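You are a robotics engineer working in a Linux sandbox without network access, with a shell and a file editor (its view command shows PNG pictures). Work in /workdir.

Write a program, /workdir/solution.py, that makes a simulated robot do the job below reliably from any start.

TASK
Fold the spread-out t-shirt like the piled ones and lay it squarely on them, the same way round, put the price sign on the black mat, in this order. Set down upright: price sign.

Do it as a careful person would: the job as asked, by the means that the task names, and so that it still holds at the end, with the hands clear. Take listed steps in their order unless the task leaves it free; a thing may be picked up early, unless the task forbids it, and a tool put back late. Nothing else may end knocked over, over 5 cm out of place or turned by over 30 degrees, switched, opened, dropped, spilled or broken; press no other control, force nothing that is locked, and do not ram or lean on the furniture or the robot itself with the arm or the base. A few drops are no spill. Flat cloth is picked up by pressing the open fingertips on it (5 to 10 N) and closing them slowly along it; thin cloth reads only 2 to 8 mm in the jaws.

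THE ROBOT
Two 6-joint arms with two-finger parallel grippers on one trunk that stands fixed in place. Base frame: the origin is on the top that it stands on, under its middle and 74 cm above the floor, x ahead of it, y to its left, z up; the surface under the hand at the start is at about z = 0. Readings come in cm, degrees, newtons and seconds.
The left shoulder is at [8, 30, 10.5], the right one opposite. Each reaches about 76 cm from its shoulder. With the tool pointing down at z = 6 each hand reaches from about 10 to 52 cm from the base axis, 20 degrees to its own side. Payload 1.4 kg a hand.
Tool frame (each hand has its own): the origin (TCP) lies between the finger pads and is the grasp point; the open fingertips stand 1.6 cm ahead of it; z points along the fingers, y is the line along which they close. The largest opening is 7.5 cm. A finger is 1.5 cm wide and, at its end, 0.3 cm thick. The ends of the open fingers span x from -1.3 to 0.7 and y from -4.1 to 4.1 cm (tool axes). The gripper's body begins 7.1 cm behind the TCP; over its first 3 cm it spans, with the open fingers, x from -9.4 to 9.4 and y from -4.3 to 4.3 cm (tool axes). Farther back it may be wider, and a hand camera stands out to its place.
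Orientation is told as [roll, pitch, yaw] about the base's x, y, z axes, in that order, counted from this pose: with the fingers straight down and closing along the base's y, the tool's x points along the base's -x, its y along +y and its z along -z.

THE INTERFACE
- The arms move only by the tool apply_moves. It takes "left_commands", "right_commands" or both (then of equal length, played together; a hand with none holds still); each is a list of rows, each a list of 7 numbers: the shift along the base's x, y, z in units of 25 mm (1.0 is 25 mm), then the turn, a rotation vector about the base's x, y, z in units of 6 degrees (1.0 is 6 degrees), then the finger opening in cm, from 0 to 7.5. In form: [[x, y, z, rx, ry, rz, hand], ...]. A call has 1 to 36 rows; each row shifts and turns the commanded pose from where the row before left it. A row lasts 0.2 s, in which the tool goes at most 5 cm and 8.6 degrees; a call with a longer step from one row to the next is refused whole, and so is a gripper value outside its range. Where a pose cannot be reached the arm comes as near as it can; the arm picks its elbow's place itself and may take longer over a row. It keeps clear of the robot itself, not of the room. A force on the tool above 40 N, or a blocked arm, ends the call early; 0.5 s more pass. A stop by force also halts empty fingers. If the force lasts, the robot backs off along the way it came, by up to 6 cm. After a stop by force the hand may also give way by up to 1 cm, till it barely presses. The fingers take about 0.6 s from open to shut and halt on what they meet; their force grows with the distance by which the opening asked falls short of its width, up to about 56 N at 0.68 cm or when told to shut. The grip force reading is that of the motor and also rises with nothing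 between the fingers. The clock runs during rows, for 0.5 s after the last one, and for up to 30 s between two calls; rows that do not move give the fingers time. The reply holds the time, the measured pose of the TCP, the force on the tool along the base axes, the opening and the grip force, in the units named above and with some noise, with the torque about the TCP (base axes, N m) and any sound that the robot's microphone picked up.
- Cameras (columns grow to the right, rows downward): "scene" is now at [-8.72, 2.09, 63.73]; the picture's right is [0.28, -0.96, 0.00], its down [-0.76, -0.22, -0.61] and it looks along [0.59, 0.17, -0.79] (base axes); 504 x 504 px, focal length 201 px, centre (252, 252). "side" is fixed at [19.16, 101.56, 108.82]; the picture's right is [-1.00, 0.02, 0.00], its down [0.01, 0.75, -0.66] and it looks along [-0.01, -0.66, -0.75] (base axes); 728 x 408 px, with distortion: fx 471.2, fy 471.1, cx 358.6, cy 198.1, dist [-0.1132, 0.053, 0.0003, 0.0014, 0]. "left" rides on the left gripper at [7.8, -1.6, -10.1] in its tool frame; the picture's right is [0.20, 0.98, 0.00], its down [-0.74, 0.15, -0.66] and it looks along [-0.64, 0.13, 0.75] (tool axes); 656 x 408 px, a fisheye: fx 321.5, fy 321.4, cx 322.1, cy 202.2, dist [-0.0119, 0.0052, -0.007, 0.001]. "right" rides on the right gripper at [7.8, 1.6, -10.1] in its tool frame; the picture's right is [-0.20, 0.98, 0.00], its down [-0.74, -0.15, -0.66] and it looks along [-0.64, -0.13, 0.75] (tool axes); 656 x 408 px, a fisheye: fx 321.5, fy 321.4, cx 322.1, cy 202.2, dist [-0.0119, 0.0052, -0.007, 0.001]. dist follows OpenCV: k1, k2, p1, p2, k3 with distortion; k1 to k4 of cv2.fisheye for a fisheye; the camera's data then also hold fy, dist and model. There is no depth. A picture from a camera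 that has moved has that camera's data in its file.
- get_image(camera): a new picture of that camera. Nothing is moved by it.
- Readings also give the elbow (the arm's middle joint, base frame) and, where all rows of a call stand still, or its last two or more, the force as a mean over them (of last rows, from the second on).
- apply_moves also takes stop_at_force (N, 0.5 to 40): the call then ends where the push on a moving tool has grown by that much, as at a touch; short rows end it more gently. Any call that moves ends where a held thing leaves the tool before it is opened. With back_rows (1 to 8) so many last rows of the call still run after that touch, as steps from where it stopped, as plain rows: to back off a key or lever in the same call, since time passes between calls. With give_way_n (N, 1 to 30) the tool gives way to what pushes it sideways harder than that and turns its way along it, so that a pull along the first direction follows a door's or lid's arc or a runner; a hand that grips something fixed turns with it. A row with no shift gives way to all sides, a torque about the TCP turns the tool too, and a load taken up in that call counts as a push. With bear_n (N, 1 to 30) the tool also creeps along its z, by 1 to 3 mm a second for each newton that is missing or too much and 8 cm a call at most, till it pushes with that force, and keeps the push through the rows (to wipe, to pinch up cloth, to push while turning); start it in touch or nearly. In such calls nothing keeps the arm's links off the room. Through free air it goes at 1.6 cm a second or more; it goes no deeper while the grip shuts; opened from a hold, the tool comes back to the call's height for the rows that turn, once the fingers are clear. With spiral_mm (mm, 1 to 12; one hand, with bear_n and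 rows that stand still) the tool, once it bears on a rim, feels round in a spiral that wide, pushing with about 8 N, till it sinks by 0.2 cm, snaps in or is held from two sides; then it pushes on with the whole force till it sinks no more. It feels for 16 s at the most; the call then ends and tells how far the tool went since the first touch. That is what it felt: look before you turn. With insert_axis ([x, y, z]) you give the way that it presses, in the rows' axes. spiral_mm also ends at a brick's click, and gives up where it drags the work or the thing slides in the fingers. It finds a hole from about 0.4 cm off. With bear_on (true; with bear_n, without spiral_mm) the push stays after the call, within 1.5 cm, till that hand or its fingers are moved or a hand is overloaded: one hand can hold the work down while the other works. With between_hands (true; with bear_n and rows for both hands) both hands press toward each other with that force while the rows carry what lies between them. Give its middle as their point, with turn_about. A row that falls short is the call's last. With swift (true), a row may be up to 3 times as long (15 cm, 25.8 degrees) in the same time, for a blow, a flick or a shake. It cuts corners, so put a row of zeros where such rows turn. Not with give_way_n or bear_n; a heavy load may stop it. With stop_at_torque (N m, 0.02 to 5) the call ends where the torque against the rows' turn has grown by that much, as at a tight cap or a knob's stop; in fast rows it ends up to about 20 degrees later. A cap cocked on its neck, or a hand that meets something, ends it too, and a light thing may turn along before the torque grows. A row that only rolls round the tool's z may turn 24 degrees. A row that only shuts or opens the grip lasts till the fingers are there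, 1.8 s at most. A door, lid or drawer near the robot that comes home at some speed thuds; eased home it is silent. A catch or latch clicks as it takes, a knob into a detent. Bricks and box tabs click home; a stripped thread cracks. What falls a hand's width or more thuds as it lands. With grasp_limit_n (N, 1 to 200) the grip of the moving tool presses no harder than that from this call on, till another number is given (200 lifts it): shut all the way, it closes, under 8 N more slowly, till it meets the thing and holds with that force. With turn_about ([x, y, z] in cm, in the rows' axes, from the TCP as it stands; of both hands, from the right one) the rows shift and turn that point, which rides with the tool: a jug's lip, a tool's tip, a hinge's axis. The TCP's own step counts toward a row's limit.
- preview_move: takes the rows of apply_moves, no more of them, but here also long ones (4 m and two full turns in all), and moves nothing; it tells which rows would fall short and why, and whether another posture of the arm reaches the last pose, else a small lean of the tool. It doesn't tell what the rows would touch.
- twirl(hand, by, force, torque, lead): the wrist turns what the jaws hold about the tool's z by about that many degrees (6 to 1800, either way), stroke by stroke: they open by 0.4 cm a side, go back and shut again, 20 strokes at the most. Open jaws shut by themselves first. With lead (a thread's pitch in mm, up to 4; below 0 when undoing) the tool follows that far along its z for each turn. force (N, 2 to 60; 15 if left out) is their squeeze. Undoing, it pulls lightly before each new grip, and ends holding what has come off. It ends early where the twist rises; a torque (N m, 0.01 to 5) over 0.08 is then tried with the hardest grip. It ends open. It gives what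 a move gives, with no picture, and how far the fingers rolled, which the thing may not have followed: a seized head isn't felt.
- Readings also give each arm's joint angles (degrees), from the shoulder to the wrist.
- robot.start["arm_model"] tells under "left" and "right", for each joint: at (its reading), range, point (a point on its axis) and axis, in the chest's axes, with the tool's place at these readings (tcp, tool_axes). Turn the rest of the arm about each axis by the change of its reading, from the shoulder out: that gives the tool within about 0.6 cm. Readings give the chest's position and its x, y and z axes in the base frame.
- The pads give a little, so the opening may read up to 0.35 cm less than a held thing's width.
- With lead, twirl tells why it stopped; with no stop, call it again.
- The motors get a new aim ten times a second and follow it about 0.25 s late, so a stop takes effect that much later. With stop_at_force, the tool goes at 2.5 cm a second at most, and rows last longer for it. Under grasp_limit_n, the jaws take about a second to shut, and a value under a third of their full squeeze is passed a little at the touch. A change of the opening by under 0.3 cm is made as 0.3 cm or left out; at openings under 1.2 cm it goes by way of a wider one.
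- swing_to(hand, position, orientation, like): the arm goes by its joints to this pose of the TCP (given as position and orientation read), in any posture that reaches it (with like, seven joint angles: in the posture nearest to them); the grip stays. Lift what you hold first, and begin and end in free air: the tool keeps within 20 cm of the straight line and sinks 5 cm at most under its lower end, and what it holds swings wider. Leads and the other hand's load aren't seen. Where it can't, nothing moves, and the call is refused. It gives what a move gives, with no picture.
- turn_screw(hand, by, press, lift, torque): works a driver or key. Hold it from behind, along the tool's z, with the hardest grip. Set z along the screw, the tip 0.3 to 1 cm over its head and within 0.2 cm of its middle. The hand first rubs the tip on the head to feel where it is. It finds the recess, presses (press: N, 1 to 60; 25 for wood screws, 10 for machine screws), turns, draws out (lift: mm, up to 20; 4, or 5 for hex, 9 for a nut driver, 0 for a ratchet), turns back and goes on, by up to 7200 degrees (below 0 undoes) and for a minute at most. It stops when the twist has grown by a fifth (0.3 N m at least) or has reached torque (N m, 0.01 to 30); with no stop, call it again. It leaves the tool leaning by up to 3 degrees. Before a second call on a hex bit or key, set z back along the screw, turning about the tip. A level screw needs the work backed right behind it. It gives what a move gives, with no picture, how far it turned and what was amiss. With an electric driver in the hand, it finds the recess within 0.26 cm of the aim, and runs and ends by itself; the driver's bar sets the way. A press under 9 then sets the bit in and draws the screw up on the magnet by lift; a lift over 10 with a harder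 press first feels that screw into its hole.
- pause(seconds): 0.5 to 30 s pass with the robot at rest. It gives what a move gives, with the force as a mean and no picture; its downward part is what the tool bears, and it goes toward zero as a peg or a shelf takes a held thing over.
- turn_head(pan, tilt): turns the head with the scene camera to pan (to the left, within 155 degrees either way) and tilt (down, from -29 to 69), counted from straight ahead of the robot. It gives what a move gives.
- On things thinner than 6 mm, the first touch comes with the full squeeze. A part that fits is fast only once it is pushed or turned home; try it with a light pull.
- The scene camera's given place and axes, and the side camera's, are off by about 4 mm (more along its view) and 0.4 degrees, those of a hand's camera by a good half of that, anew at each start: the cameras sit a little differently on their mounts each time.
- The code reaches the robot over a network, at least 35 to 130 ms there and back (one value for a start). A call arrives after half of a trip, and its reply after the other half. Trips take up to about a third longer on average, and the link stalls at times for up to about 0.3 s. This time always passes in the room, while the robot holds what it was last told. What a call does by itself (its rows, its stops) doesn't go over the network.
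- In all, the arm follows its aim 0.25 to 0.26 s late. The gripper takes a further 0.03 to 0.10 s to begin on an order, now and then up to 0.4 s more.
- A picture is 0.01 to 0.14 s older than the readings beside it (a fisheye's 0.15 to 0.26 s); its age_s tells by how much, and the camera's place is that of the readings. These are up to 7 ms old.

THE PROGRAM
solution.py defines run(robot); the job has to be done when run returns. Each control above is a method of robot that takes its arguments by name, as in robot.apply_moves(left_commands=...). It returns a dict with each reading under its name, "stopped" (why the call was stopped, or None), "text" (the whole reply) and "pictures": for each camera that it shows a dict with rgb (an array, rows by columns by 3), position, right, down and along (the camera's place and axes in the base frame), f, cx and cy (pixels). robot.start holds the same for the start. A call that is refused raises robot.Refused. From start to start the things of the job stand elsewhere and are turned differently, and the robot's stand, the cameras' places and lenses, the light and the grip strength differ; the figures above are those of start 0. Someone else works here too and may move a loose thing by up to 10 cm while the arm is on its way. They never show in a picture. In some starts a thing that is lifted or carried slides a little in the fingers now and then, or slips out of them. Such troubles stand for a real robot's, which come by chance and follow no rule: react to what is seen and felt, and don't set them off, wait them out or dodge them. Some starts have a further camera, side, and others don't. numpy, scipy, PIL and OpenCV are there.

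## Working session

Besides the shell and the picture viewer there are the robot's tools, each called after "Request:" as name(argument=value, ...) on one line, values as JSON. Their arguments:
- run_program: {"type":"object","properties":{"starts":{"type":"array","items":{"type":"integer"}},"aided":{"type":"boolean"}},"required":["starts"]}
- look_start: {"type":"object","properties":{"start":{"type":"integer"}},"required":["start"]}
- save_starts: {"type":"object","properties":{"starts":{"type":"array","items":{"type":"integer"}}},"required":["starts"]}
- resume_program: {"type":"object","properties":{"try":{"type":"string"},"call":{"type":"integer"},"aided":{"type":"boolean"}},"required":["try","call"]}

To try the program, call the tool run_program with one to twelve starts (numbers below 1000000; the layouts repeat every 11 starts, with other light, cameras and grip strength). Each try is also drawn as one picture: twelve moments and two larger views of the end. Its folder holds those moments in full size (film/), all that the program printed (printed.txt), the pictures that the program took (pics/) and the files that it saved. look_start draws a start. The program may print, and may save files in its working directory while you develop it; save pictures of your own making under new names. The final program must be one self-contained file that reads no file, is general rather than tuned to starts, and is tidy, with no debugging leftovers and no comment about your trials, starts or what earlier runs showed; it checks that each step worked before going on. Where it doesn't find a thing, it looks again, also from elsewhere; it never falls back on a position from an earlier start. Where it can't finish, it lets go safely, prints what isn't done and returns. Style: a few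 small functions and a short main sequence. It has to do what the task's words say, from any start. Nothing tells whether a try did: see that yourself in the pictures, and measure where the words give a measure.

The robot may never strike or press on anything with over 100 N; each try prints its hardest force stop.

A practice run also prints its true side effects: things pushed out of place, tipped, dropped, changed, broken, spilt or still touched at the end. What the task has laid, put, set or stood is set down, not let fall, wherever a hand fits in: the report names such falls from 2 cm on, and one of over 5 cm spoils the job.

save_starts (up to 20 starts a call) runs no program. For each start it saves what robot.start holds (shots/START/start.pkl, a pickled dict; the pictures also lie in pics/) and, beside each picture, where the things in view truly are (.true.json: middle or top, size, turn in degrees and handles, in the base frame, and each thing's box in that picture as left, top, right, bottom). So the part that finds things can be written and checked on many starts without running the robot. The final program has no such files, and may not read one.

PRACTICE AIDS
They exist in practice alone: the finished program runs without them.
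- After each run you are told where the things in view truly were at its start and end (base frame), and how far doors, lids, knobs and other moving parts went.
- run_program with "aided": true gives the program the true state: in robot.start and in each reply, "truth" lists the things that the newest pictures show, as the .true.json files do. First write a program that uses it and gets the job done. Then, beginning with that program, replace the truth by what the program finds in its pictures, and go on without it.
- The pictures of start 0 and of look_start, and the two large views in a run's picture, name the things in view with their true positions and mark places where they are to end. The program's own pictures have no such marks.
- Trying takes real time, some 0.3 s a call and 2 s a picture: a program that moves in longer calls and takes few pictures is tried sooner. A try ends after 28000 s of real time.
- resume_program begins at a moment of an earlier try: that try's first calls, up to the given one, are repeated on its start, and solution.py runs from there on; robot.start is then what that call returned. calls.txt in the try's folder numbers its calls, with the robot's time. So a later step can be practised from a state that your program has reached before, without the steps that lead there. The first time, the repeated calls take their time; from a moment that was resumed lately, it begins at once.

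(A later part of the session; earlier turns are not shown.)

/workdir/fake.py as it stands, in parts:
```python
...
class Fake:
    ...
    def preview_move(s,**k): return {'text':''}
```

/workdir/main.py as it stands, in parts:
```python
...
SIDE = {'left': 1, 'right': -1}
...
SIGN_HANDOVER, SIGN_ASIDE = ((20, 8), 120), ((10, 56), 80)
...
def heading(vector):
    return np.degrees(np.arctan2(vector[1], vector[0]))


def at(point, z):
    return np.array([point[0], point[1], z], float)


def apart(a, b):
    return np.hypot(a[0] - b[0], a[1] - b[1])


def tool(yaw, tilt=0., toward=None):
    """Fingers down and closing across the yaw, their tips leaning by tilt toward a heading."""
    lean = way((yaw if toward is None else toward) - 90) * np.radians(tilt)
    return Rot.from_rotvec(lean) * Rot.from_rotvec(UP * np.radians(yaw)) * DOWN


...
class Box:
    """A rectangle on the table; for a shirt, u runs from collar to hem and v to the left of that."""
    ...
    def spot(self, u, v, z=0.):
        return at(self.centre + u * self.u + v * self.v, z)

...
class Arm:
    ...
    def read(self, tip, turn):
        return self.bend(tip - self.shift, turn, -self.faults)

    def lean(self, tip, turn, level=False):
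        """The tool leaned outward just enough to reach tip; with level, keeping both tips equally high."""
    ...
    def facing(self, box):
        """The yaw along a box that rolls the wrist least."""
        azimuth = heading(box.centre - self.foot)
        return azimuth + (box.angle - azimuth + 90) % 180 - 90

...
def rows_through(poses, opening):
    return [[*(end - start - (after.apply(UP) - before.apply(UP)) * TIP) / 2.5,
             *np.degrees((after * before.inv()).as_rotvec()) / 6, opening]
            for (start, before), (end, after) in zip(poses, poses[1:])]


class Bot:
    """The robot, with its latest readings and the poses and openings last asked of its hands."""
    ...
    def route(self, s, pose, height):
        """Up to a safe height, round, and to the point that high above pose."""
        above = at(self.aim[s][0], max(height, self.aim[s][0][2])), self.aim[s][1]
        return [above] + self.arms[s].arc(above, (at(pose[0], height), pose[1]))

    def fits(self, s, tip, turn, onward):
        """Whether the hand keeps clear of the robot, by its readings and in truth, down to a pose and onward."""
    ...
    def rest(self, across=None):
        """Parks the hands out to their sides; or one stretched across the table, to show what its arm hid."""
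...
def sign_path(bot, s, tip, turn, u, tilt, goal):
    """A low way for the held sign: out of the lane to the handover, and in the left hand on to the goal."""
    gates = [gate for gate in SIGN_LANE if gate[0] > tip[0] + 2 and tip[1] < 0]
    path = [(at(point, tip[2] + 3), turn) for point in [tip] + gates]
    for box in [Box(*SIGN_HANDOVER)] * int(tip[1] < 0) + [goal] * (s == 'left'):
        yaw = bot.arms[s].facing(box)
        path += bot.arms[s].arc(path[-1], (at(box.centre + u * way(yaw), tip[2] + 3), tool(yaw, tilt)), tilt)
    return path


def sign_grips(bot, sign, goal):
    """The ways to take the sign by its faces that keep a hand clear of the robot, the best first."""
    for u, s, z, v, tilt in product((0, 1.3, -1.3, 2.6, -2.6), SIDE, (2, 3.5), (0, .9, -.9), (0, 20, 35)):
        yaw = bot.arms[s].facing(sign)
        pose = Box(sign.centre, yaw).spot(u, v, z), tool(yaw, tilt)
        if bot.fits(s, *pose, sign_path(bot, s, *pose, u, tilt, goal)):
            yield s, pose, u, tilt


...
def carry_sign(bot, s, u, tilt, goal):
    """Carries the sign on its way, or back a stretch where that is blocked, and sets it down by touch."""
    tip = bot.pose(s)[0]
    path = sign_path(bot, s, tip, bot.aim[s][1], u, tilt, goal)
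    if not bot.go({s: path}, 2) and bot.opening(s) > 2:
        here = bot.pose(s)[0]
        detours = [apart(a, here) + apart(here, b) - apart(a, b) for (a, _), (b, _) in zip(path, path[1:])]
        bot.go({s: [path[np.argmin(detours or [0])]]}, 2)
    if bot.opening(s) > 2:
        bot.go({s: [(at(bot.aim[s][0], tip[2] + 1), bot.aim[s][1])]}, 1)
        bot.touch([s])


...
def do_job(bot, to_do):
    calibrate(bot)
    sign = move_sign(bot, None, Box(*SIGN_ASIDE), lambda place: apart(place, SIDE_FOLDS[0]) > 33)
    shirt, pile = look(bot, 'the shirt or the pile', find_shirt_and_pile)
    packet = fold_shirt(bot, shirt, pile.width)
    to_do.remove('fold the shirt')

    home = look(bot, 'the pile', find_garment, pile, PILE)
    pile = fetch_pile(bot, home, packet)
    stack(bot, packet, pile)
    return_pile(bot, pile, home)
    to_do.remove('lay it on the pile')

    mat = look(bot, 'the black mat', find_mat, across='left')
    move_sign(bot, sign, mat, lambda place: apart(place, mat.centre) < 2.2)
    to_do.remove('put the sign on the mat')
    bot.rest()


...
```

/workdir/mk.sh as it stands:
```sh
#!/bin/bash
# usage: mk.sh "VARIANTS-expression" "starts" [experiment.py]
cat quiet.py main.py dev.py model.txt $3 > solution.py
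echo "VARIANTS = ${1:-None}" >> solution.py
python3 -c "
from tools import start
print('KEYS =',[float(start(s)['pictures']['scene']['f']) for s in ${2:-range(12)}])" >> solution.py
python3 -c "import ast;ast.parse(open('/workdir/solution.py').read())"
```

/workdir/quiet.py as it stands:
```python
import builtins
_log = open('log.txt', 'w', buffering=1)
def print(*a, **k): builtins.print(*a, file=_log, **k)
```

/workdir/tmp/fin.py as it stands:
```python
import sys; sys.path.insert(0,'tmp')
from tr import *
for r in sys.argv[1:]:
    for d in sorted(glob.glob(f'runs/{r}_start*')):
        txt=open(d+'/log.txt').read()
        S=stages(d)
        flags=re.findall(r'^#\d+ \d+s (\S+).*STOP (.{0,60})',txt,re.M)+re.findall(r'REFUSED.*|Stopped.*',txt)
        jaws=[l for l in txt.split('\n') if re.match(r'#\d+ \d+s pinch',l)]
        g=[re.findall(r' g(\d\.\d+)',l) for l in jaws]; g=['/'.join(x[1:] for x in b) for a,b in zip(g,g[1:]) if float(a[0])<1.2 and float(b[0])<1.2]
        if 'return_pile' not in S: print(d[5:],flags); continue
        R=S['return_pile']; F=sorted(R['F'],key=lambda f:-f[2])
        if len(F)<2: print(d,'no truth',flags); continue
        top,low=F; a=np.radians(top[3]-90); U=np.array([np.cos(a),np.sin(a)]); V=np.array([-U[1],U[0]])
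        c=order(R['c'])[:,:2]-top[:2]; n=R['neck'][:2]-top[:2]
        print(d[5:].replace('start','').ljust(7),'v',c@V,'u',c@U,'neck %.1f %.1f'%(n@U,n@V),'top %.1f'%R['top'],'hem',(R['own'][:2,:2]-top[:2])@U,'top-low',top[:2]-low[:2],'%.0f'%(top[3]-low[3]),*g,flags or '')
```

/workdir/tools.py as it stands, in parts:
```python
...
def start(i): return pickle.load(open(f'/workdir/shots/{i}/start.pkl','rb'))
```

```bash
cd /workdir; grep -h "FEAS\|^    [tsl][ike]" runs/042*/log.txt | sed 's/ 0.0x0.0//'
```

```text
FEAS <[ 11.5 -17.8] a=161.9> ('left', 1.3, 2, 0.9, 0, 0, 0)
FEAS <[  5.8 -17.5] a=135.0> ('right', 1.3, 2, 0, 0, 0, 0)
FEAS <[  9.8 -17.3] a=174.3> ('right', 1.3, 3.5, 0.9, 0, 0, 0)
FEAS <[  7.7 -17.4] a=154.7> None
    tilt50 None
    tilt-20 None
    skew20 None
    skew35 None
    lean12 None
    lean22 None
FEAS <[ 12.  -18.4] a=177.6> ('left', 0, 2, 0, 0, 0, 0)
FEAS <[ 12.7 -17.1] a=153.2> ('left', 0, 2, 0.9, 0, 0, 0)
FEAS <[  5.3 -17.6] a=179.5> None
    tilt50 None
    tilt-20 None
    skew20 None
    skew35 None
    lean12 None
    lean22 None
FEAS <[  1.6 -17.2] a=158.4> ('left', 0, 3.5, 0, 35, 0, 0)
FEAS <[  9.8 -19. ] a=165.6> ('left', 2.6, 3.5, 0.9, 0, 0, 0)
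FEAS <[  6.4 -18.5] a=162.9> None
    tilt50 None
    tilt-20 None
    skew20 None
    skew35 None
    lean12 None
    lean22 None
FEAS <[  0.1 -17.6] a=188.1> ('right', 0, 2, 0, 0, 0, 0)
FEAS <[  5.9 -18.2] a=203.3> None
    tilt50 None
    tilt-20 None
    skew20 None
    skew35 None
    lean12 None
    lean22 None
FEAS <[  5.2 -16.9] a=152.0> ('right', 1.3, 2, -0.9, 0, 0, 0)
FEAS <[  8.2 -17.1] a=192.5> ('right', 2.6, 2, 0, 0, 0, 0)
FEAS <[  9.6 -17.2] a=170.8> ('left', 2.6, 2, 0, 0, 0, 0)
FEAS <[  6. -18.] a=178.7> None
    tilt50 None
    tilt-20 None
    skew20 None
    skew35 None
    lean12 None
    lean22 None
FEAS <[ 12.6 -18.7] a=183.4> ('left', 0, 2, 0, 0, 0, 0)
FEAS <[  7.6 -16.4] a=160.4> None
    tilt50 None
    tilt-20 None
    skew20 None
    skew35 None
    lean12 None
    lean22 None
FEAS <[  4.  -17.8] a=183.2> None
    tilt50 None
    tilt-20 None
    skew20 None
    skew35 None
    lean12 None
    lean22 None
FEAS <[  7.  -18.9] a=195.9> None
    tilt50 None
    tilt-20 None
    skew20 None
    skew35 ('left', -1.3, 3.5, 0, 35, 35, 0)
    lean12 None
    lean22 None
FEAS <[  2.8 -16.9] a=136.6> ('right', 1.3, 2, -0.9, 0, 0, 0)
FEAS <[  7.2 -18.2] a=197.4> ('right', 2.6, 2, 0, 0, 0, 0)
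FEAS <[  0.2 -18.4] a=188.2> ('right', 0, 3.5, -0.9, 0, 0, 0)
FEAS <[  9.8 -18.5] a=144.8> None
    tilt50 None
    tilt-20 None
    skew20 None
    skew35 None
    lean12 None
    lean22 None
FEAS <[  5.3 -17.9] a=160.9> None
    tilt50 None
    tilt-20 None
    skew20 None
    skew35 None
    lean12 None
    lean22 None
FEAS <[  8.2 -16.7] a=174.2> ('left', 2.6, 3.5, 0.9, 0, 0, 0)
FEAS <[  1.5 -17.2] a=137.4> ('left', 0, 3.5, -0.9, 20, 0, 0)
FEAS <[  6.9 -16.7] a=149.8> ('right', 2.6, 2, 0, 0, 0, 0)
FEAS <[  0.4 -16.8] a=201.3> ('left', 0, 3.5, -0.9, 20, 0, 0)
FEAS <[  6.  -18.8] a=186.5> None
    tilt50 None
    tilt-20 None
    skew20 None
    skew35 None
    lean12 None
    lean22 None
FEAS <[ 10.7 -18.5] a=156.1> ('left', 1.3, 3.5, 0.9, 0, 0, 0)
FEAS <[  7.3 -18.1] a=177.7> None
    tilt50 None
    tilt-20 None
    skew20 None
    skew35 None
    lean12 None
    lean22 None
FEAS <[  6.1 -18.9] a=167.3> None
    tilt50 None
    tilt-20 None
    skew20 None
    skew35 None
    lean12 None
    lean22 None
FEAS <[  8.  -18.9] a=190.6> ('right', 2.6, 2, 0, 0, 0, 0)
FEAS <[  9.1 -18. ] a=173.1> ('left', 2.6, 2, 0, 0, 0, 0)
FEAS <[  7.3 -16.3] a=172.6> None
    tilt50 None
    tilt-20 None
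    skew20 None
    skew35 None
    lean12 None
    lean22 None
FEAS <[ 12.2 -16.8] a=197.7> ('left', 0, 2, 0, 20, 0, 0)
FEAS <[  0.4 -18.1] a=153.8> ('left', 0, 2, -0.9, 20, 0, 0)
FEAS <[  1.9 -16.9] a=180.3> ('left', 1.3, 3.5, -0.9, 0, 0, 0)
FEAS <[  0.1 -16.8] a=200.6> ('left', 0, 3.5, -0.9, 20, 0, 0)
FEAS <[ 10.7 -17.7] a=191.5> ('left', 0, 2, 0, 35, 0, 0)
FEAS <[  6.1 -18.2] a=135.2> ('right', 2.6, 2, 0, 0, 0, 0)
```

```bash
cd /workdir; python3 - <<'EOF'
from tools import start
m=start(0)['arm_model']['left']; print(m['range'])
EOF
cat > x8.py <<'EOF'


def experiment(robot):
    import re
    bot = Bot(robot)
    bot.rest()
    for x, y, a in (7.6, -16.4, 160), (7.3, -16.3, 173), (5.3, -17.6, 180), (10, -17.6, 145), (4.5, -16.3, 197):
        sign = Box((x, y), a)
        print('FEAS', sign)
        for s, flip, tilt in product(SIDE, (0, 1), (0, 25)):
            arm = bot.arms[s]
            yaw = arm.facing(sign)
            az = heading(sign.centre - arm.foot)
            yaw -= flip * 180 * np.sign(yaw - az)
            tip, turn = at(sign.centre, 3.5), tool(yaw, tilt)
            poses = [(p, arm.lean(p, r)) for p, r in [bot.aim[s]] + bot.route(s, (tip, turn), 14) + [(at(tip, 8), turn), (tip, turn)]]
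            text = robot.preview_move(**{s + '_commands': np.array(rows_through(poses, 7.5)).tolist()})['text']
            print('   W', s, 'roll %.0f' % (yaw - az), tilt, text[:330].replace('\n', ' '))
EOF
./mk.sh "None" "[0]" x8.py
```

```text
[[-148.0, 173.0], [-88.0, 118.0], [0.0, 0.0], [2.0, 175.0], [-88.0, 88.0], [2.0, 178.0], [-118.0, 118.0]]
```

Request:
run_program(starts=[0], aided=true)

```text
start 0: the program ran to its end; ended at 6 s after 41 calls; force stops 0; side effects: none; picture: runs/043_start0/film.png
truly, at the start (base frame, cm): red t-shirt middle [34.5, 12.1, 0.2], its own corners (two of the hem, then the upper outer ends) [[59.9, -0.9, 0.2], [54.9, 32.0, 0.2], [19.4, 35.4, 0.3], [26.9, -14.5, 0.3]], the middle of its top edge [14.4, 9.1, 0.2], 100% lying open; price sign middle [16.4, -16.8, 3.0], turned 103.0 degrees; black mat top [21.0, 47.0, 0.2], turned 90.0 degrees; folded red t-shirt middle [44.2, 52.2, 3.1], turned 91.0 degrees; folded red t-shirt middle [43.1, 52.9, 1.0], turned 89.0 degrees
truly, at the end (base frame, cm): red t-shirt middle [34.5, 12.1, 0.2], its own corners (two of the hem, then the upper outer ends) [[59.9, -0.9, 0.2], [54.9, 32.0, 0.2], [19.4, 35.4, 0.3], [26.9, -14.5, 0.3]], the middle of its top edge [14.4, 9.1, 0.2], 100% lying open; price sign middle [16.4, -16.8, 3.0], turned 103.0 degrees; black mat top [21.0, 47.0, 0.2], turned 90.0 degrees; folded red t-shirt middle [44.2, 52.2, 3.1], turned 91.0 degrees; folded red t-shirt middle [43.1, 52.9, 1.0], turned 89.0 degrees
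```

```bash
cd /workdir; grep -h "FEAS\|^   W" runs/043*/log.txt | sed 's/ 0.0x0.0//' | cut -c1-300
```

```text
FEAS <[  7.6 -16.4] a=160.0>
   W left roll 68 0 left hand would fall short: row 6 (row 6: the arm would meet the robot's body; short by 2.2 cm and 3.0 degrees; no clear posture reaches the last pose from here)
   W left roll 68 25 left hand would fall short: row 6 (row 6: the arm would meet the robot's body; short by 2.6 cm and 0.0 degrees; no clear posture reaches the last pose from here)
   W left roll -112 0 left hand would fall short: row 6 (row 6: the arm would meet the robot's body; short by 2.4 cm and 1.0 degrees; no clear posture reaches the last pose from here)
   W left roll -112 25 left hand would fall short: row 6 (row 6: the arm would meet the robot's body; short by 2.3 cm and 3.0 degrees; no clear posture reaches the last pose from here)
   W right roll 77 0 right hand would fall short: row 6 (row 6: the arm would meet the robot's body; short by 2.4 cm and 0.0 degrees; no clear posture reaches the last pose from here)
   W right roll 77 25 right hand would fall short: row 6 (row 6: the arm would meet the robot's body; short by 2.7 cm and 0.0 degrees; no clear posture reaches the last pose from here)
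   W right roll -103 0 right hand would fall short: row 6 (row 6: the arm would meet the robot's body; short by 2.4 cm and 0.0 degrees; no clear posture reaches the last pose from here)
   W right roll -103 25 right hand would fall short: row 4, 5, 6 (row 4: joint 4 at its end (1 is at the shoulder); short by 7.1 cm and 13.0 degrees; no clear posture reaches the last pose from here)
FEAS <[  7.3 -16.3] a=173.0>
   W left roll 81 0 left hand would fall short: row 6 (row 6: the arm would meet the robot's body; short by 2.2 cm and 2.0 degrees; no clear posture reaches the last pose from here)
   W left roll 81 25 left hand would fall short: row 6 (row 6: the arm would meet the robot's body; short by 2.6 cm and 1.0 degrees; no clear posture reaches the last pose from here)
   W left roll -99 0 left hand would fall short: row 6 (row 6: the arm would meet the robot's body; short by 2.4 cm and 1.0 degrees; no clear posture reaches the last pose from here)
   W left roll -99 25 left hand would fall short: row 6 (row 6: the arm would meet the robot's body; short by 2.4 cm and 3.0 degrees; no clear posture reaches the last pose from here)
   W right roll 88 0 right hand would fall short: row 6 (row 6: the arm would meet the robot's body; short by 2.5 cm and 0.0 degrees; no clear posture reaches the last pose from here)
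   W right roll 88 25 right hand would fall short: row 4, 5, 6 (row 4: joint 4 at its end (1 is at the shoulder); short by 8.1 cm and 49.0 degrees; no clear posture reaches the last pose from here)
   W right roll -92 0 right hand would fall short: row 6 (row 6: the arm would meet the robot's body; short by 2.4 cm and 0.0 degrees; no clear posture reaches the last pose from here)
   W right roll -92 25 right hand would fall short: row 4, 5, 6 (row 4: joint 4 at its end (1 is at the shoulder); short by 5.1 cm and 11.0 degrees; no clear posture reaches the last pose from here)
FEAS <[  5.3 -17.6] a=180.0>
   W left roll -89 0 left hand would fall short: row 6 (row 6: the arm would meet the robot's body; short by 2.4 cm and 2.0 degrees; no clear posture reaches the last pose from here)
   W left roll -89 25 left hand would fall short: row 6 (row 6: the arm would meet the robot's body; short by 2.5 cm and 3.0 degrees; no clear posture reaches the last pose from here)
   W left roll 91 0 left hand would fall short: row 6 (row 6: the arm would meet the robot's body; short by 2.3 cm and 2.0 degrees; no clear posture reaches the last pose from here)
   W left roll 91 25 left hand would fall short: row 6 (row 6: the arm would meet the robot's body; short by 2.4 cm and 3.0 degrees; no clear posture reaches the last pose from here)
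   W right roll 87 0 right hand would fall short: row 6 (row 6: the arm would meet the robot's body; short by 2.5 cm and 0.0 degrees; no clear posture reaches the last pose from here)
   W right roll 87 25 right hand would fall short: row 4, 5, 6 (row 4: joint 4 at its end (1 is at the shoulder); short by 8.9 cm and 55.0 degrees; no clear posture reaches the last pose from here)
   W right roll -93 0 right hand would fall short: row 6 (row 6: the arm would meet the robot's body; short by 2.4 cm and 0.0 degrees; no clear posture reaches the last pose from here)
   W right roll -93 25 right hand would fall short: row 4, 5, 6 (row 4: joint 4 at its end (1 is at the shoulder); short by 6.2 cm and 13.0 degrees; no clear posture reaches the last pose from here)
FEAS <[ 10.  -17.6] a=145.0>
   W left roll 50 0 left hand would fall short: row 6 (row 6: the arm would meet the robot's body; short by 2.1 cm and 2.0 degrees; no clear posture reaches the last pose from here)
   W left roll 50 25 left hand would fall short: row 6 (row 6: the arm would meet the robot's body; short by 2.6 cm and 0.0 degrees; no clear posture reaches the last pose from here)
   W left roll -130 0 left hand would fall short: row 4, 5, 6 (row 4: joint 6 at its end (1 is at the shoulder); short by 4.2 cm and 11.0 degrees; no clear posture reaches the last pose from here)
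   W left roll -130 25 left hand would fall short: row 4, 5, 6 (row 4: joint 6 at its end (1 is at the shoulder); short by 5.8 cm and 14.0 degrees; no clear posture reaches the last pose from here)
   W right roll 73 0 right hand would fall short: row 6 (row 6: the arm would meet the robot's body; short by 2.4 cm and 0.0 degrees; no clear posture reaches the last pose from here)
   W right roll 73 25 right hand would fall short: row 4, 6 (row 4: joint 4 at its end (1 is at the shoulder); short by 5.0 cm and 29.0 degrees; no clear posture reaches the last pose from here)
   W right roll -107 0 right hand would fall short: row 6 (row 6: the arm would meet the robot's body; short by 2.4 cm and 0.0 degrees; no clear posture reaches the last pose from here)
   W right roll -107 25 right hand would fall short: row 4, 5, 6 (row 4: joint 4 at its end (1 is at the shoulder); short by 7.1 cm and 14.0 degrees; no clear posture reaches the last pose from here)
FEAS <[  4.5 -16.3] a=197.0>
   W left roll -71 0 left hand would fall short: row 6 (row 6: the arm would meet the robot's body; short by 2.2 cm and 3.0 degrees; no clear posture reaches the last pose from here)
   W left roll -71 25 left hand would fall short: row 6 (row 6: the arm would meet the robot's body; short by 2.8 cm and 0.0 degrees; no clear posture reaches the last pose from here)
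   W left roll 109 0 left hand would fall short: row 6 (row 6: the arm would meet the robot's body; short by 2.4 cm and 1.0 degrees; no clear posture reaches the last pose from here)
   W left roll 109 25 left hand would fall short: row 6 (row 6: the arm would meet the robot's body; short by 2.2 cm and 2.0 degrees; no clear posture reaches the last pose from here)
   W right roll -79 0 right hand would fall short: row 6 (row 6: the arm would meet the robot's body; short by 2.4 cm and 0.0 degrees; no clear posture reaches the last pose from here)
   W right roll -79 25 right hand would fall short: row 6 (row 6: the arm would meet the robot's body; short by 2.7 cm and 0.0 degrees; no clear posture reaches the last pose from here)
   W right roll 101 0 right hand would fall short: row 6 (row 6: the arm would meet the robot's body; short by 2.4 cm and 0.0 degrees; no clear posture reaches the last pose from here)
   W right roll 101 25 right hand would fall short: row 4, 5, 6 (row 4: joint 4 at its end (1 is at the shoulder); short by 10.6 cm and 65.0 degrees; no clear posture reaches the last pose from here)
```

```bash
cd /workdir
python3 - <<'EOF'
s=open('main.py').read()
def rep(a,b):
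    global s
    assert s.count(a)==1,a
    s=s.replace(a,b)
rep('''    for box in [Box(*SIGN_HANDOVER)] * int(tip[1] < 0) + [goal] * (s == 'left'):
''','''    handover = [Box(*SIGN_HANDOVER)] if s == 'right' or tip[1] < 0 else []
    for box in handover + [goal] * (s == 'left'):
''')
rep("path[np.argmin(detours or [0])]","path[np.argmin(detours)]")
rep('''    for u, s, z, v, tilt in product((0, 1.3, -1.3, 2.6, -2.6), SIDE, (2, 3.5), (0, .9, -.9), (0, 20, 35)):
        yaw = bot.arms[s].facing(sign)
        pose = Box(sign.centre, yaw).spot(u, v, z), tool(yaw, tilt)
        if bot.fits(s, *pose, sign_path(bot, s, *pose, u, tilt, goal)):
            yield s, pose, u, tilt
''','''    for off_centre in (0, .9, -.9), (1.4, -1.4):
        for u, s, z, v, tilt in product((0, 1.3, -1.3, 2.6, -2.6), SIDE, (2, 3.5), off_centre, (0, 20, 35)):
            yaw = bot.arms[s].facing(sign)
            pose = Box(sign.centre, yaw).spot(u, v, z), tool(yaw, tilt)
            if bot.fits(s, *pose, sign_path(bot, s, *pose, u, tilt, goal)):
                yield s, pose, u, tilt
''')
rep("apart(place, mat.centre) < 2.2","apart(place, mat.centre) < 1.7")
open('main.py','w').write(s)
EOF
diff tmp/main_040.py main.py; awk 'length>120' main.py; python3 -m pyflakes main.py 2>/dev/null; ./mk.sh "None" "[0]"
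```

```text
248,249c248,249
<     def fits(self, s, tip, turn):
<         """Whether the hand can come down to a pose and keep clear of the robot, by its readings and in truth."""
---
>     def fits(self, s, tip, turn, onward):
>         """Whether the hand keeps clear of the robot, by its readings and in truth, down to a pose and onward."""
254,255c254,256
<         poses = [arm.read(p, arm.lean(p, r)) for p, r in [self.aim[s]] + self.route(s, (tip, turn), 14) + room]
<         rows = np.array(rows_through(poses + [(tip, arm.lean(tip, turn))], 7.5)).tolist()
---
>         there, away = ([arm.read(p, arm.lean(p, r)) for p, r in poses]
>                        for poses in ([self.aim[s]] + self.route(s, (tip, turn), 14) + room, onward))
>         rows = np.array(rows_through(there + [(tip, arm.lean(tip, turn))] + away, 7.5)).tolist()
570c571
<     start, end = packet.spot(u, 0), pile.spot(pile.length / 2 - 2.6, -1)
---
>     start, end = packet.spot(u, 0), pile.spot(pile.length / 2 - 2.7, -1)
614c615,626
< def sign_grips(bot, sign):
---
> def sign_path(bot, s, tip, turn, u, tilt, goal):
>     """A low way for the held sign: out of the lane to the handover, and in the left hand on to the goal."""
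>     gates = [gate for gate in SIGN_LANE if gate[0] > tip[0] + 2 and tip[1] < 0]
>     path = [(at(point, tip[2] + 3), turn) for point in [tip] + gates]
>     handover = [Box(*SIGN_HANDOVER)] if s == 'right' or tip[1] < 0 else []
>     for box in handover + [goal] * (s == 'left'):
>         yaw = bot.arms[s].facing(box)
>         path += bot.arms[s].arc(path[-1], (at(box.centre + u * way(yaw), tip[2] + 3), tool(yaw, tilt)), tilt)
>     return path
> 
> 
> def sign_grips(bot, sign, goal):
616,620c628,633
<     for u, s, z, v, tilt in product((0, 1.3, -1.3, 2.6, -2.6), SIDE, (2, 3.5), (0, .9, -.9), (0, 20, 35)):
<         yaw = bot.arms[s].facing(sign)
<         pose = Box(sign.centre, yaw).spot(u, v, z), tool(yaw, tilt)
<         if bot.fits(s, *pose):
<             yield s, pose, u, tilt
---
>     for off_centre in (0, .9, -.9), (1.4, -1.4):
>         for u, s, z, v, tilt in product((0, 1.3, -1.3, 2.6, -2.6), SIDE, (2, 3.5), off_centre, (0, 20, 35)):
>             yaw = bot.arms[s].facing(sign)
>             pose = Box(sign.centre, yaw).spot(u, v, z), tool(yaw, tilt)
>             if bot.fits(s, *pose, sign_path(bot, s, *pose, u, tilt, goal)):
>                 yield s, pose, u, tilt
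642,649c655,661
<     """Carries the sign low to the handover, in the left hand on to the goal, and sets it down by touch."""
<     arm, tip, turn = bot.arms[s], bot.pose(s)[0], bot.aim[s][1]
<     gates = [gate for gate in SIGN_LANE if gate[0] > tip[0] + 2 and tip[1] < 0]
<     path = [(at(point, tip[2] + 3), turn) for point in [tip] + gates]
<     for box in [Box(*SIGN_HANDOVER)] * int(tip[1] < 0) + [goal] * (s == 'left'):
<         yaw = arm.facing(box)
<         path += arm.arc(path[-1], (at(box.centre + u * way(yaw), tip[2] + 3), tool(yaw, tilt)), tilt)
<     bot.go({s: path}, 2)
---
>     """Carries the sign on its way, or back a stretch where that is blocked, and sets it down by touch."""
>     tip = bot.pose(s)[0]
>     path = sign_path(bot, s, tip, bot.aim[s][1], u, tilt, goal)
>     if not bot.go({s: path}, 2) and bot.opening(s) > 2:
>         here = bot.pose(s)[0]
>         detours = [apart(a, here) + apart(here, b) - apart(a, b) for (a, _), (b, _) in zip(path, path[1:])]
>         bot.go({s: [path[np.argmin(detours)]]}, 2)
664c676
<         grips = list(islice(sign_grips(bot, sign), max(misses, 1)))
---
>         grips = list(islice(sign_grips(bot, sign, goal), max(misses, 1)))
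731c743
<     move_sign(bot, sign, mat, lambda place: apart(place, mat.centre) < 2.2)
---
>     move_sign(bot, sign, mat, lambda place: apart(place, mat.centre) < 1.7)
```

Request:
run_program(starts=[111,100,102,104,108,105,60,61,62,63,64,65], aided=true)

```text
start 111: the program ran to its end; ended at 427 s after 223 calls; force stops 0; side effects: none; picture: runs/044_start111/film.png
truly, at the start (base frame, cm): red t-shirt middle [29.6, 3.5, 0.2], its own corners (two of the hem, then the upper outer ends) [[55.4, -8.7, 0.2], [49.3, 24.1, 0.2], [13.7, 26.2, 0.2], [22.9, -23.4, 0.3]], the middle of its top edge [9.7, -0.2, 0.2], 100% lying open; price sign middle [5.8, -14.6, 3.0], turned 131.0 degrees; black mat top [21.0, 47.0, 0.2], turned 90.0 degrees; folded red t-shirt middle [44.2, 52.2, 3.1], turned 91.0 degrees; folded red t-shirt middle [43.1, 52.9, 1.0], turned 89.0 degrees
truly, at the end (base frame, cm): red t-shirt middle [45.1, 52.2, 5.3], its own corners (two of the hem, then the upper outer ends) [[35.2, 47.7, 5.1], [37.0, 55.4, 4.9], [39.2, 47.9, 5.6], [42.8, 55.6, 5.1]], the middle of its top edge [33.7, 51.2, 4.4], 29% lying open; price sign middle [20.8, 46.9, 3.2], turned -90.0 degrees; black mat top [21.0, 47.0, 0.2], turned 90.0 degrees; folded red t-shirt middle [43.7, 51.5, 3.1], turned 88.0 degrees; folded red t-shirt middle [42.7, 51.6, 1.0], turned 88.0 degrees

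start 100: the program ran to its end; ended at 387 s after 215 calls; force stops 0; side effects: none; picture: runs/044_start100/film.png
truly, at the start (base frame, cm): red t-shirt middle [29.6, 3.5, 0.2], its own corners (two of the hem, then the upper outer ends) [[55.4, -8.7, 0.2], [49.3, 24.1, 0.2], [13.7, 26.2, 0.2], [22.9, -23.4, 0.3]], the middle of its top edge [9.7, -0.2, 0.2], 100% lying open; price sign middle [5.8, -14.6, 3.0], turned 131.0 degrees; black mat top [21.0, 47.0, 0.2], turned 90.0 degrees; folded red t-shirt middle [44.2, 52.2, 3.1], turned 91.0 degrees; folded red t-shirt middle [43.1, 52.9, 1.0], turned 89.0 degrees
truly, at the end (base frame, cm): red t-shirt middle [44.2, 52.1, 5.3], its own corners (two of the hem, then the upper outer ends) [[34.2, 47.8, 5.0], [35.4, 54.4, 5.1], [39.8, 48.9, 5.3], [41.8, 53.9, 5.1]], the middle of its top edge [33.3, 54.3, 4.3], 29% lying open; price sign middle [21.5, 47.1, 3.2], turned -90.0 degrees; black mat top [21.0, 47.0, 0.2], turned 90.0 degrees; folded red t-shirt middle [44.2, 51.9, 3.1], turned 91.0 degrees; folded red t-shirt middle [42.5, 51.2, 1.0], turned 91.0 degrees

start 102: the program ran to its end; ended at 378 s after 202 calls; force stops 0; side effects: none; picture: runs/044_start102/film.png
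truly, at the start (base frame, cm): red t-shirt middle [35.4, 11.7, 0.2], its own corners (two of the hem, then the upper outer ends) [[59.7, -3.3, 0.2], [57.3, 29.9, 0.2], [22.2, 36.0, 0.3], [25.8, -14.3, 0.3]], the middle of its top edge [15.2, 10.2, 0.2], 100% lying open; price sign middle [2.1, -13.1, 3.0], turned -128.0 degrees; black mat top [21.0, 47.0, 0.2], turned 90.0 degrees; folded red t-shirt middle [44.2, 52.2, 3.1], turned 91.0 degrees; folded red t-shirt middle [43.1, 52.9, 1.0], turned 89.0 degrees
truly, at the end (base frame, cm): red t-shirt middle [45.0, 51.6, 5.4], its own corners (two of the hem, then the upper outer ends) [[36.2, 47.9, 4.9], [36.7, 53.7, 5.1], [40.5, 47.0, 5.4], [41.6, 52.6, 5.6]], the middle of its top edge [33.3, 50.7, 4.3], 28% lying open; price sign middle [21.0, 46.8, 3.2], turned 90.0 degrees; black mat top [21.0, 47.0, 0.2], turned 90.0 degrees; folded red t-shirt middle [44.0, 51.4, 3.1], turned 93.0 degrees; folded red t-shirt middle [42.8, 51.0, 1.0], turned 90.0 degrees

start 104: the program ran to its end; ended at 385 s after 200 calls; force stops 0; side effects: none; picture: runs/044_start104/film.png
truly, at the start (base frame, cm): red t-shirt middle [31.8, 12.5, 0.2], its own corners (two of the hem, then the upper outer ends) [[55.5, -3.4, 0.2], [54.4, 29.8, 0.2], [19.5, 37.3, 0.3], [21.1, -13.1, 0.3]], the middle of its top edge [11.5, 11.8, 0.2], 100% lying open; price sign middle [1.6, -12.9, 3.0], turned -110.0 degrees; black mat top [21.0, 47.0, 0.2], turned 90.0 degrees; folded red t-shirt middle [44.2, 52.2, 3.1], turned 91.0 degrees; folded red t-shirt middle [43.1, 52.9, 1.0], turned 89.0 degrees
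truly, at the end (base frame, cm): red t-shirt middle [44.6, 51.5, 5.3], its own corners (two of the hem, then the upper outer ends) [[35.9, 43.4, 4.2], [37.6, 55.0, 5.3], [39.7, 56.2, 5.6], [41.5, 55.6, 5.9]], the middle of its top edge [32.5, 51.2, 3.2], 29% lying open; price sign middle [21.3, 46.4, 3.2], turned 88.0 degrees; black mat top [21.0, 47.0, 0.2], turned 90.0 degrees; folded red t-shirt middle [44.6, 52.1, 3.1], turned 87.0 degrees; folded red t-shirt middle [43.2, 51.3, 1.0], turned 87.0 degrees

start 108: the program ran to its end; ended at 402 s after 247 calls; force stops 0; side effects: none; picture: runs/044_start108/film.png
truly, at the start (base frame, cm): red t-shirt middle [35.3, 10.4, 0.2], its own corners (two of the hem, then the upper outer ends) [[58.7, -5.9, 0.2], [58.1, 27.4, 0.2], [23.4, 35.4, 0.3], [24.3, -15.0, 0.3]], the middle of its top edge [15.0, 10.0, 0.2], 100% lying open; price sign middle [4.0, -15.4, 3.0], turned -16.0 degrees; black mat top [21.0, 47.0, 0.2], turned 90.0 degrees; folded red t-shirt middle [44.2, 52.2, 3.1], turned 91.0 degrees; folded red t-shirt middle [43.1, 52.9, 1.0], turned 89.0 degrees
truly, at the end (base frame, cm): red t-shirt middle [44.8, 53.7, 5.3], its own corners (two of the hem, then the upper outer ends) [[36.1, 48.4, 5.2], [35.5, 56.0, 5.2], [41.0, 50.3, 5.1], [40.5, 57.3, 5.1]], the middle of its top edge [33.1, 54.5, 4.3], 28% lying open; price sign middle [22.2, 45.8, 3.2], turned 90.0 degrees; black mat top [21.0, 47.0, 0.2], turned 90.0 degrees; folded red t-shirt middle [43.4, 53.4, 3.1], turned 90.0 degrees; folded red t-shirt middle [42.0, 52.6, 1.0], turned 90.0 degrees

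start 105: the program ran to its end; ended at 466 s after 325 calls; force stops 0; side effects: none; picture: runs/044_start105/film.png
truly, at the start (base frame, cm): red t-shirt middle [34.2, 5.0, 0.2], its own corners (two of the hem, then the upper outer ends) [[57.8, -11.1, 0.2], [56.9, 22.2, 0.2], [22.1, 29.9, 0.3], [23.4, -20.5, 0.3]], the middle of its top edge [13.9, 4.5, 0.2], 100% lying open; price sign middle [1.7, -17.4, 3.0], turned -119.0 degrees; black mat top [21.0, 47.0, 0.2], turned 90.0 degrees; folded red t-shirt middle [44.2, 52.2, 3.1], turned 91.0 degrees; folded red t-shirt middle [43.1, 52.9, 1.0], turned 89.0 degrees
truly, at the end (base frame, cm): red t-shirt middle [44.6, 52.2, 5.4], its own corners (two of the hem, then the upper outer ends) [[36.9, 48.4, 5.2], [36.7, 53.9, 5.6], [40.6, 49.0, 5.4], [39.8, 57.9, 5.4]], the middle of its top edge [32.5, 52.6, 4.1], 28% lying open; price sign middle [20.8, 46.6, 3.2], turned 89.0 degrees; black mat top [21.0, 47.0, 0.2], turned 90.0 degrees; folded red t-shirt middle [44.1, 52.0, 3.1], turned 89.0 degrees; folded red t-shirt middle [42.5, 51.6, 1.0], turned 88.0 degrees

start 60: the program ran to its end; ended at 368 s after 201 calls; force stops 0; side effects: none; picture: runs/044_start60/film.png
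truly, at the start (base frame, cm): red t-shirt middle [31.8, 12.5, 0.2], its own corners (two of the hem, then the upper outer ends) [[55.5, -3.4, 0.2], [54.4, 29.8, 0.2], [19.5, 37.3, 0.3], [21.1, -13.1, 0.3]], the middle of its top edge [11.5, 11.8, 0.2], 100% lying open; price sign middle [1.6, -12.9, 3.0], turned -110.0 degrees; black mat top [21.0, 47.0, 0.2], turned 90.0 degrees; folded red t-shirt middle [44.2, 52.2, 3.1], turned 91.0 degrees; folded red t-shirt middle [43.1, 52.9, 1.0], turned 89.0 degrees
truly, at the end (base frame, cm): red t-shirt middle [44.6, 52.5, 5.3], its own corners (two of the hem, then the upper outer ends) [[36.0, 50.7, 5.4], [36.6, 56.5, 5.0], [39.0, 47.7, 5.5], [41.6, 57.7, 5.0]], the middle of its top edge [32.9, 52.1, 4.3], 28% lying open; price sign middle [20.9, 46.1, 3.2], turned 89.0 degrees; black mat top [21.0, 47.0, 0.2], turned 90.0 degrees; folded red t-shirt middle [43.7, 52.7, 3.1], turned 89.0 degrees; folded red t-shirt middle [42.5, 52.2, 1.0], turned 88.0 degrees

start 61: the program ran to its end; ended at 408 s after 270 calls; force stops 0; side effects: none; picture: runs/044_start61/film.png
truly, at the start (base frame, cm): red t-shirt middle [34.2, 5.0, 0.2], its own corners (two of the hem, then the upper outer ends) [[57.8, -11.1, 0.2], [56.9, 22.2, 0.2], [22.1, 29.9, 0.3], [23.4, -20.5, 0.3]], the middle of its top edge [13.9, 4.5, 0.2], 100% lying open; price sign middle [1.7, -17.4, 3.0], turned -119.0 degrees; black mat top [21.0, 47.0, 0.2], turned 90.0 degrees; folded red t-shirt middle [44.2, 52.2, 3.1], turned 91.0 degrees; folded red t-shirt middle [43.1, 52.9, 1.0], turned 89.0 degrees
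truly, at the end (base frame, cm): red t-shirt middle [44.9, 51.7, 5.4], its own corners (two of the hem, then the upper outer ends) [[36.3, 46.6, 5.2], [35.8, 54.1, 5.0], [41.2, 50.8, 6.0], [40.5, 53.3, 5.0]], the middle of its top edge [33.3, 52.9, 4.3], 28% lying open; price sign middle [20.6, 45.8, 3.2], turned 90.0 degrees; black mat top [21.0, 47.0, 0.2], turned 90.0 degrees; folded red t-shirt middle [44.0, 51.5, 3.1], turned 88.0 degrees; folded red t-shirt middle [42.8, 51.0, 1.0], turned 89.0 degrees

start 62: the program ran to its end; ended at 404 s after 428 calls; force stops 0; side effects: none; picture: runs/044_start62/film.png
truly, at the start (base frame, cm): red t-shirt middle [30.3, 8.9, 0.2], its own corners (two of the hem, then the upper outer ends) [[53.7, -7.5, 0.2], [53.3, 25.8, 0.2], [18.9, 33.9, 0.2], [19.1, -16.4, 0.3]], the middle of its top edge [10.1, 8.7, 0.2], 100% lying open; price sign middle [2.7, -16.4, 3.0], turned 53.0 degrees; black mat top [21.0, 47.0, 0.2], turned 90.0 degrees; folded red t-shirt middle [44.2, 52.2, 3.1], turned 91.0 degrees; folded red t-shirt middle [43.1, 52.9, 1.0], turned 89.0 degrees
truly, at the end (base frame, cm): red t-shirt middle [44.3, 52.5, 5.4], its own corners (two of the hem, then the upper outer ends) [[35.0, 49.8, 4.9], [37.0, 54.6, 5.0], [39.0, 48.9, 5.4], [42.4, 54.8, 5.3]], the middle of its top edge [32.9, 52.4, 4.3], 27% lying open; price sign middle [20.5, 45.7, 3.2], turned -90.0 degrees; black mat top [21.0, 47.0, 0.2], turned 90.0 degrees; folded red t-shirt middle [43.4, 52.1, 3.1], turned 88.0 degrees; folded red t-shirt middle [42.3, 52.2, 1.0], turned 88.0 degrees

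start 63: the program ran to its end; ended at 410 s after 218 calls; force stops 0; side effects: none; picture: runs/044_start63/film.png
truly, at the start (base frame, cm): red t-shirt middle [31.0, 8.1, 0.2], its own corners (two of the hem, then the upper outer ends) [[56.4, -4.9, 0.2], [51.4, 28.0, 0.2], [15.9, 31.4, 0.3], [23.4, -18.5, 0.3]], the middle of its top edge [10.9, 5.1, 0.2], 100% lying open; price sign middle [10.0, -11.1, 3.0], turned 103.0 degrees; black mat top [21.0, 47.0, 0.2], turned 90.0 degrees; folded red t-shirt middle [44.2, 52.2, 3.1], turned 91.0 degrees; folded red t-shirt middle [43.1, 52.9, 1.0], turned 89.0 degrees
truly, at the end (base frame, cm): red t-shirt middle [45.0, 52.4, 5.4], its own corners (two of the hem, then the upper outer ends) [[37.6, 48.3, 4.9], [37.1, 53.8, 5.1], [40.4, 49.5, 5.1], [42.6, 53.6, 5.5]], the middle of its top edge [32.9, 53.0, 4.3], 28% lying open; price sign middle [20.1, 47.3, 3.2], turned -90.0 degrees; black mat top [21.0, 47.0, 0.2], turned 90.0 degrees; folded red t-shirt middle [44.1, 52.2, 3.1], turned 92.0 degrees; folded red t-shirt middle [42.9, 51.9, 1.0], turned 90.0 degrees

start 64: the program ran to its end; ended at 432 s after 246 calls; force stops 0; side effects: none; picture: runs/044_start64/film.png
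truly, at the start (base frame, cm): red t-shirt middle [35.3, 10.4, 0.2], its own corners (two of the hem, then the upper outer ends) [[58.7, -5.9, 0.2], [58.1, 27.4, 0.2], [23.4, 35.4, 0.3], [24.3, -15.0, 0.3]], the middle of its top edge [15.0, 10.0, 0.2], 100% lying open; price sign middle [4.0, -15.4, 3.0], turned -16.0 degrees; black mat top [21.0, 47.0, 0.2], turned 90.0 degrees; folded red t-shirt middle [44.2, 52.2, 3.1], turned 91.0 degrees; folded red t-shirt middle [43.1, 52.9, 1.0], turned 89.0 degrees
truly, at the end (base frame, cm): red t-shirt middle [44.1, 51.6, 5.4], its own corners (two of the hem, then the upper outer ends) [[35.3, 48.0, 4.9], [36.4, 54.0, 5.1], [39.4, 46.4, 5.7], [39.7, 56.0, 5.2]], the middle of its top edge [32.3, 51.3, 4.3], 27% lying open; price sign middle [20.7, 46.6, 3.2], turned 90.0 degrees; black mat top [21.0, 47.0, 0.2], turned 90.0 degrees; folded red t-shirt middle [43.8, 51.5, 3.1], turned 89.0 degrees; folded red t-shirt middle [42.7, 51.5, 1.0], turned 89.0 degrees

start 65: the program ran to its end; ended at 423 s after 225 calls; force stops 0; side effects: none; picture: runs/044_start65/film.png
truly, at the start (base frame, cm): red t-shirt middle [34.0, 10.3, 0.2], its own corners (two of the hem, then the upper outer ends) [[58.8, -3.8, 0.2], [55.3, 29.3, 0.2], [19.9, 34.2, 0.3], [25.2, -16.0, 0.3]], the middle of its top edge [13.8, 8.2, 0.2], 100% lying open; price sign middle [0.3, -15.2, 3.0], turned 38.0 degrees; black mat top [21.0, 47.0, 0.2], turned 90.0 degrees; folded red t-shirt middle [44.2, 52.2, 3.1], turned 91.0 degrees; folded red t-shirt middle [43.1, 52.9, 1.0], turned 89.0 degrees
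truly, at the end (base frame, cm): red t-shirt middle [45.1, 52.9, 5.5], its own corners (two of the hem, then the upper outer ends) [[36.6, 48.5, 5.1], [37.2, 57.6, 5.1], [42.3, 49.9, 5.2], [41.9, 56.1, 5.9]], the middle of its top edge [33.3, 55.1, 4.3], 27% lying open; price sign middle [20.4, 45.9, 3.2], turned -90.0 degrees; folded red t-shirt middle [43.7, 52.0, 3.1], turned 90.0 degrees; folded red t-shirt middle [42.6, 51.9, 1.0], turned 89.0 degrees
```

```bash
cd /workdir; python3 tmp/fin.py 044; python3 tmp/dr.py 044; for d in runs/044*; do echo -n "${d#*start}: "; grep GRIP $d/log.txt | tr '\n' ';' | sed 's/  */ /g'; echo; done; python3 tmp/ends.py 044 0 12
```

```text
044_100 v [-9.6 10.6 -9.5  8.3] u [-9.7 -9.7  9.1  9.5] neck -10.9 2.6 top 7.5 hem [-10.1  -8.8] top-low [1.7 0.7] 0 .31/.31 .27/.35 .66/.78 .74/.55 [('take_sign<move_sign', 'None time_s: 328.0 left_position: [5.98, -14.42, 4.95] left_')]
044_102 v [-9.6  8.4 -8.2  9.2] u [ -8.9 -10.5  11.4  10.3] neck -10.7 -0.1 top 7.3 hem [-8.  -7.2] top-low [1.2 0.4] 3 .27/.31 .27/.47 .70/.74 .66/.78 
044_104 v [-11.1   7.9  -8.5   8.3] u [ -9.6 -12.3  10.    9.4] neck -12.0 -1.5 top 8.0 hem [-8.2 -7.1] top-low [1.4 0.8] 0 .54/.43 .29/.54 .60/.68 .65/.79 
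044_105 v [-9.   9.2 -7.5  9.1] u [ -9.7 -11.5  11.    9.6] neck -11.6 0.4 top 7.3 hem [-7.1 -7.4] top-low [1.6 0.4] 1 .40/.52 .28/.54 .76/.80 .70/.64 
044_108 v [-9.5 10.1 -8.2  8.2] u [-8.1 -9.3 11.4 10.3] neck -10.3 1.1 top 7.7 hem [-7.3 -7.9] top-low [1.4 0.8] 0 .30/.34 .30/.34 .58/.60 .40/.82 [('take_sign<move_sign', 'None time_s: 339.1 left_position: [14.24, 57.45, 15.89] left')]
044_111 v [-8.6 10.1 -7.9  9.3] u [-8.8 -9.6 11.  11.5] neck -10.0 -0.6 top 7.5 hem [-8.4 -6.8] top-low [ 1.  -0.1] 0 .55/.46 .29/.49 .68/.76 .73/.70 [('take_sign<move_sign', 'None time_s: 362.7 left_position: [6.84, -14.34, 5.58] left_')]
044_60  v [-8.8  8.7 -9.1  7.2] u [ -9.9 -10.1  10.5  11.2] neck -10.8 -0.8 top 7.2 hem [-7.7 -7.2] top-low [1.2 0.5] 1 .42/.48 .48/.46 .63/.71 .67/.80 
044_61  v [-9.6  8.6 -7.1  9.8] u [ -8.5 -11.   11.5  10. ] neck -10.7 1.0 top 7.6 hem [-7.5 -8.3] top-low [1.2 0.5] -1 .29/.35 .30/.29 .69/.62 .56/.75 
044_62  v [-9.1  9.6 -8.3  8.8] u [ -8.9 -10.   10.3   9.5] neck -10.5 -0.1 top 7.9 hem [-8.3 -6.5] top-low [ 1.1 -0.1] 0 .28/.46 .30/.30 .60/.74 .70/.78 
044_63  v [-8.7  9.2 -8.5  9.2] u [ -9.7 -11.2  10.8   9.8] neck -11.2 1.2 top 8.0 hem [-6.6 -6.9] top-low [1.2 0.3] 2 .29/.51 .42/.46 .62/.72 .61/.66 
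044_64  v [-9.6  8.3 -7.1  9.1] u [ -9.3 -11.7  10.8   9.9] neck -11.5 -0.4 top 7.6 hem [-8.4 -7.4] top-low [1.1 0. ] 0 .41/.46 .41/.43 .70/.70 [('pinch<pinch_across<stack', 'stopped in row 6 (right hand): the held thing left the tool;')]
044_65  v [-6.7 11.  -7.9  8.9] u [-10.2  -9.3  10.8  10.5] neck -10.4 3.1 top 7.8 hem [-7.1 -6.5] top-low [1.1 0.1] 1 .31/.34 .31/.50 .53/.62 .76/.76 
044_start100 shift 0.6 z [[8.6, 8.5], [7.1, 6.1]] table [1.0, 0.5] mid u -0.2 v near 0.5 far -0.6 len 19.0 neck -10.900000000000006 packet 22.6 pile [45.7  0.7]
044_start102 shift 0.1 z [[8.6, 8.4], [7.0, 6.6]] table [0.7, 1.1] mid u 0.6 v near -0.6 far 0.5 len 20.5 neck -10.770000000000003 packet 23.5 pile [47.9 -0. ]
044_start104 shift 0.3 z [[8.7, 8.4], [6.4, 6.7]] table [0.8, 1.2] mid u -0.7 v near -1.6 far -0.1 len 20.6 neck -12.010000000000002 packet 24.1 pile [47.8 -2.3]
044_start105 shift 0.5 z [[8.6, 8.5], [7.5, 6.1]] table [0.9, 0.9] mid u -0.1 v near 0.1 far 0.8 len 20.9 neck -11.600000000000001 packet 24.1 pile [49.  -1.4]
044_start108 shift 0.3 z [[8.5, 8.1], [6.6, 6.6]] table [1.2, 1.5] mid u 1.1 v near 0.3 far 0.0 len 19.6 neck -10.299999999999997 packet 23.2 pile [47.9 -1.2]
044_start111 shift -0.1 z [[8.6, 8.4], [7.6, 6.9]] table [0.3, 0.7] mid u 1.0 v near 0.7 far 0.7 len 20.4 neck -10.0 packet 22.5 pile [46.8 -1.5]
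044_start60  shift 0.1 z [[8.6, 8.1], [7.7, 6.9]] table [1.4, 1.1] mid u 0.4 v near -0.0 far -1.0 len 20.8 neck -10.800000000000004 packet 23.2 pile [47.3 -2.7]
044_start61  shift 0.1 z [[8.7, 8.1], [7.0, 6.5]] table [0.6, 1.3] mid u 0.5 v near -0.5 far 1.3 len 20.4 neck -10.700000000000003 packet 23.0 pile [47.8 -1.1]
044_start62  shift 0.0 z [[8.8, 8.6], [7.1, 6.9]] table [0.7, 0.8] mid u 0.2 v near 0.2 far 0.2 len 19.4 neck -10.5 packet 22.7 pile [46.8 -1.6]
044_start63  shift 0.1 z [[8.5, 8.1], [7.5, 6.1]] table [0.8, 0.7] mid u -0.1 v near 0.3 far 0.3 len 20.8 neck -11.200000000000003 packet 23.2 pile [46.8 -1.1]
044_start64  shift -0.0 z [[9.0, 9.1], [7.6, 7.2]] table [1.2, 1.0] mid u -0.1 v near -0.6 far 1.0 len 20.9 neck -11.5 packet 22.9 pile [47.5 -1.9]
044_start65  shift 0.0 z [[8.6, 8.5], [6.9, 6.8]] table [1.1, 1.0] mid u 0.4 v near 2.1 far 0.5 len 20.4 neck -10.400000000000006 packet 22.9 pile [46.8 -2.1]
[  0.2   0.3   0.1   0.3 -10.9   0.5  10.4  18.5  16.9] [0.2 0.5 0.9 0.6 0.6 1.3 0.5 0.8 0.5]
100:  GRIP left [ 5.5 -14. 2. ] 0 20; GRIP left [24.8 46. 2. ] 0 0;
102:  GRIP left [ 2. -13. 2.] 0 20;
104:  GRIP left [ 1.2 -12.5 2. ] 0 20;
105:  GRIP right [ 3.3 -15.5 2. ] 2.6 0; GRIP left [20.2 8. 2. ] 0 0;
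108:  GRIP right [ 4.5 -14.1 3.5] 0 0; GRIP left [20.2 8.5 2. ] 0 0;
111:  GRIP left [ 5.9 -13.9 2. ] 0 20; GRIP left [20.5 44. 2. ] 0 0;
60:  GRIP left [ 1.5 -12.5 2. ] 0 20;
61:  GRIP right [ 1.4 -15.7 3.5] 1.3 0; GRIP left [21. 7.2 2. ] 0 0;
62:  GRIP left [ 3.8 -14.4 2. ] -2.6 35; GRIP left [ 2.3 -14.9 3.5] -1.3 35;
63:  GRIP left [ 9.8 -10.5 2. ] 0 0; GRIP left [ 9.8 55. 2. ] 0 0;
64:  GRIP right [ 3.7 -14.9 3.5] 0 0; GRIP left [20. 8.8 2. ] 0 0;
65:  GRIP left [ -0.6 -14.6 2. ] 0 20; GRIP left [ -0.6 -14.6 2. ] 0 20;
```

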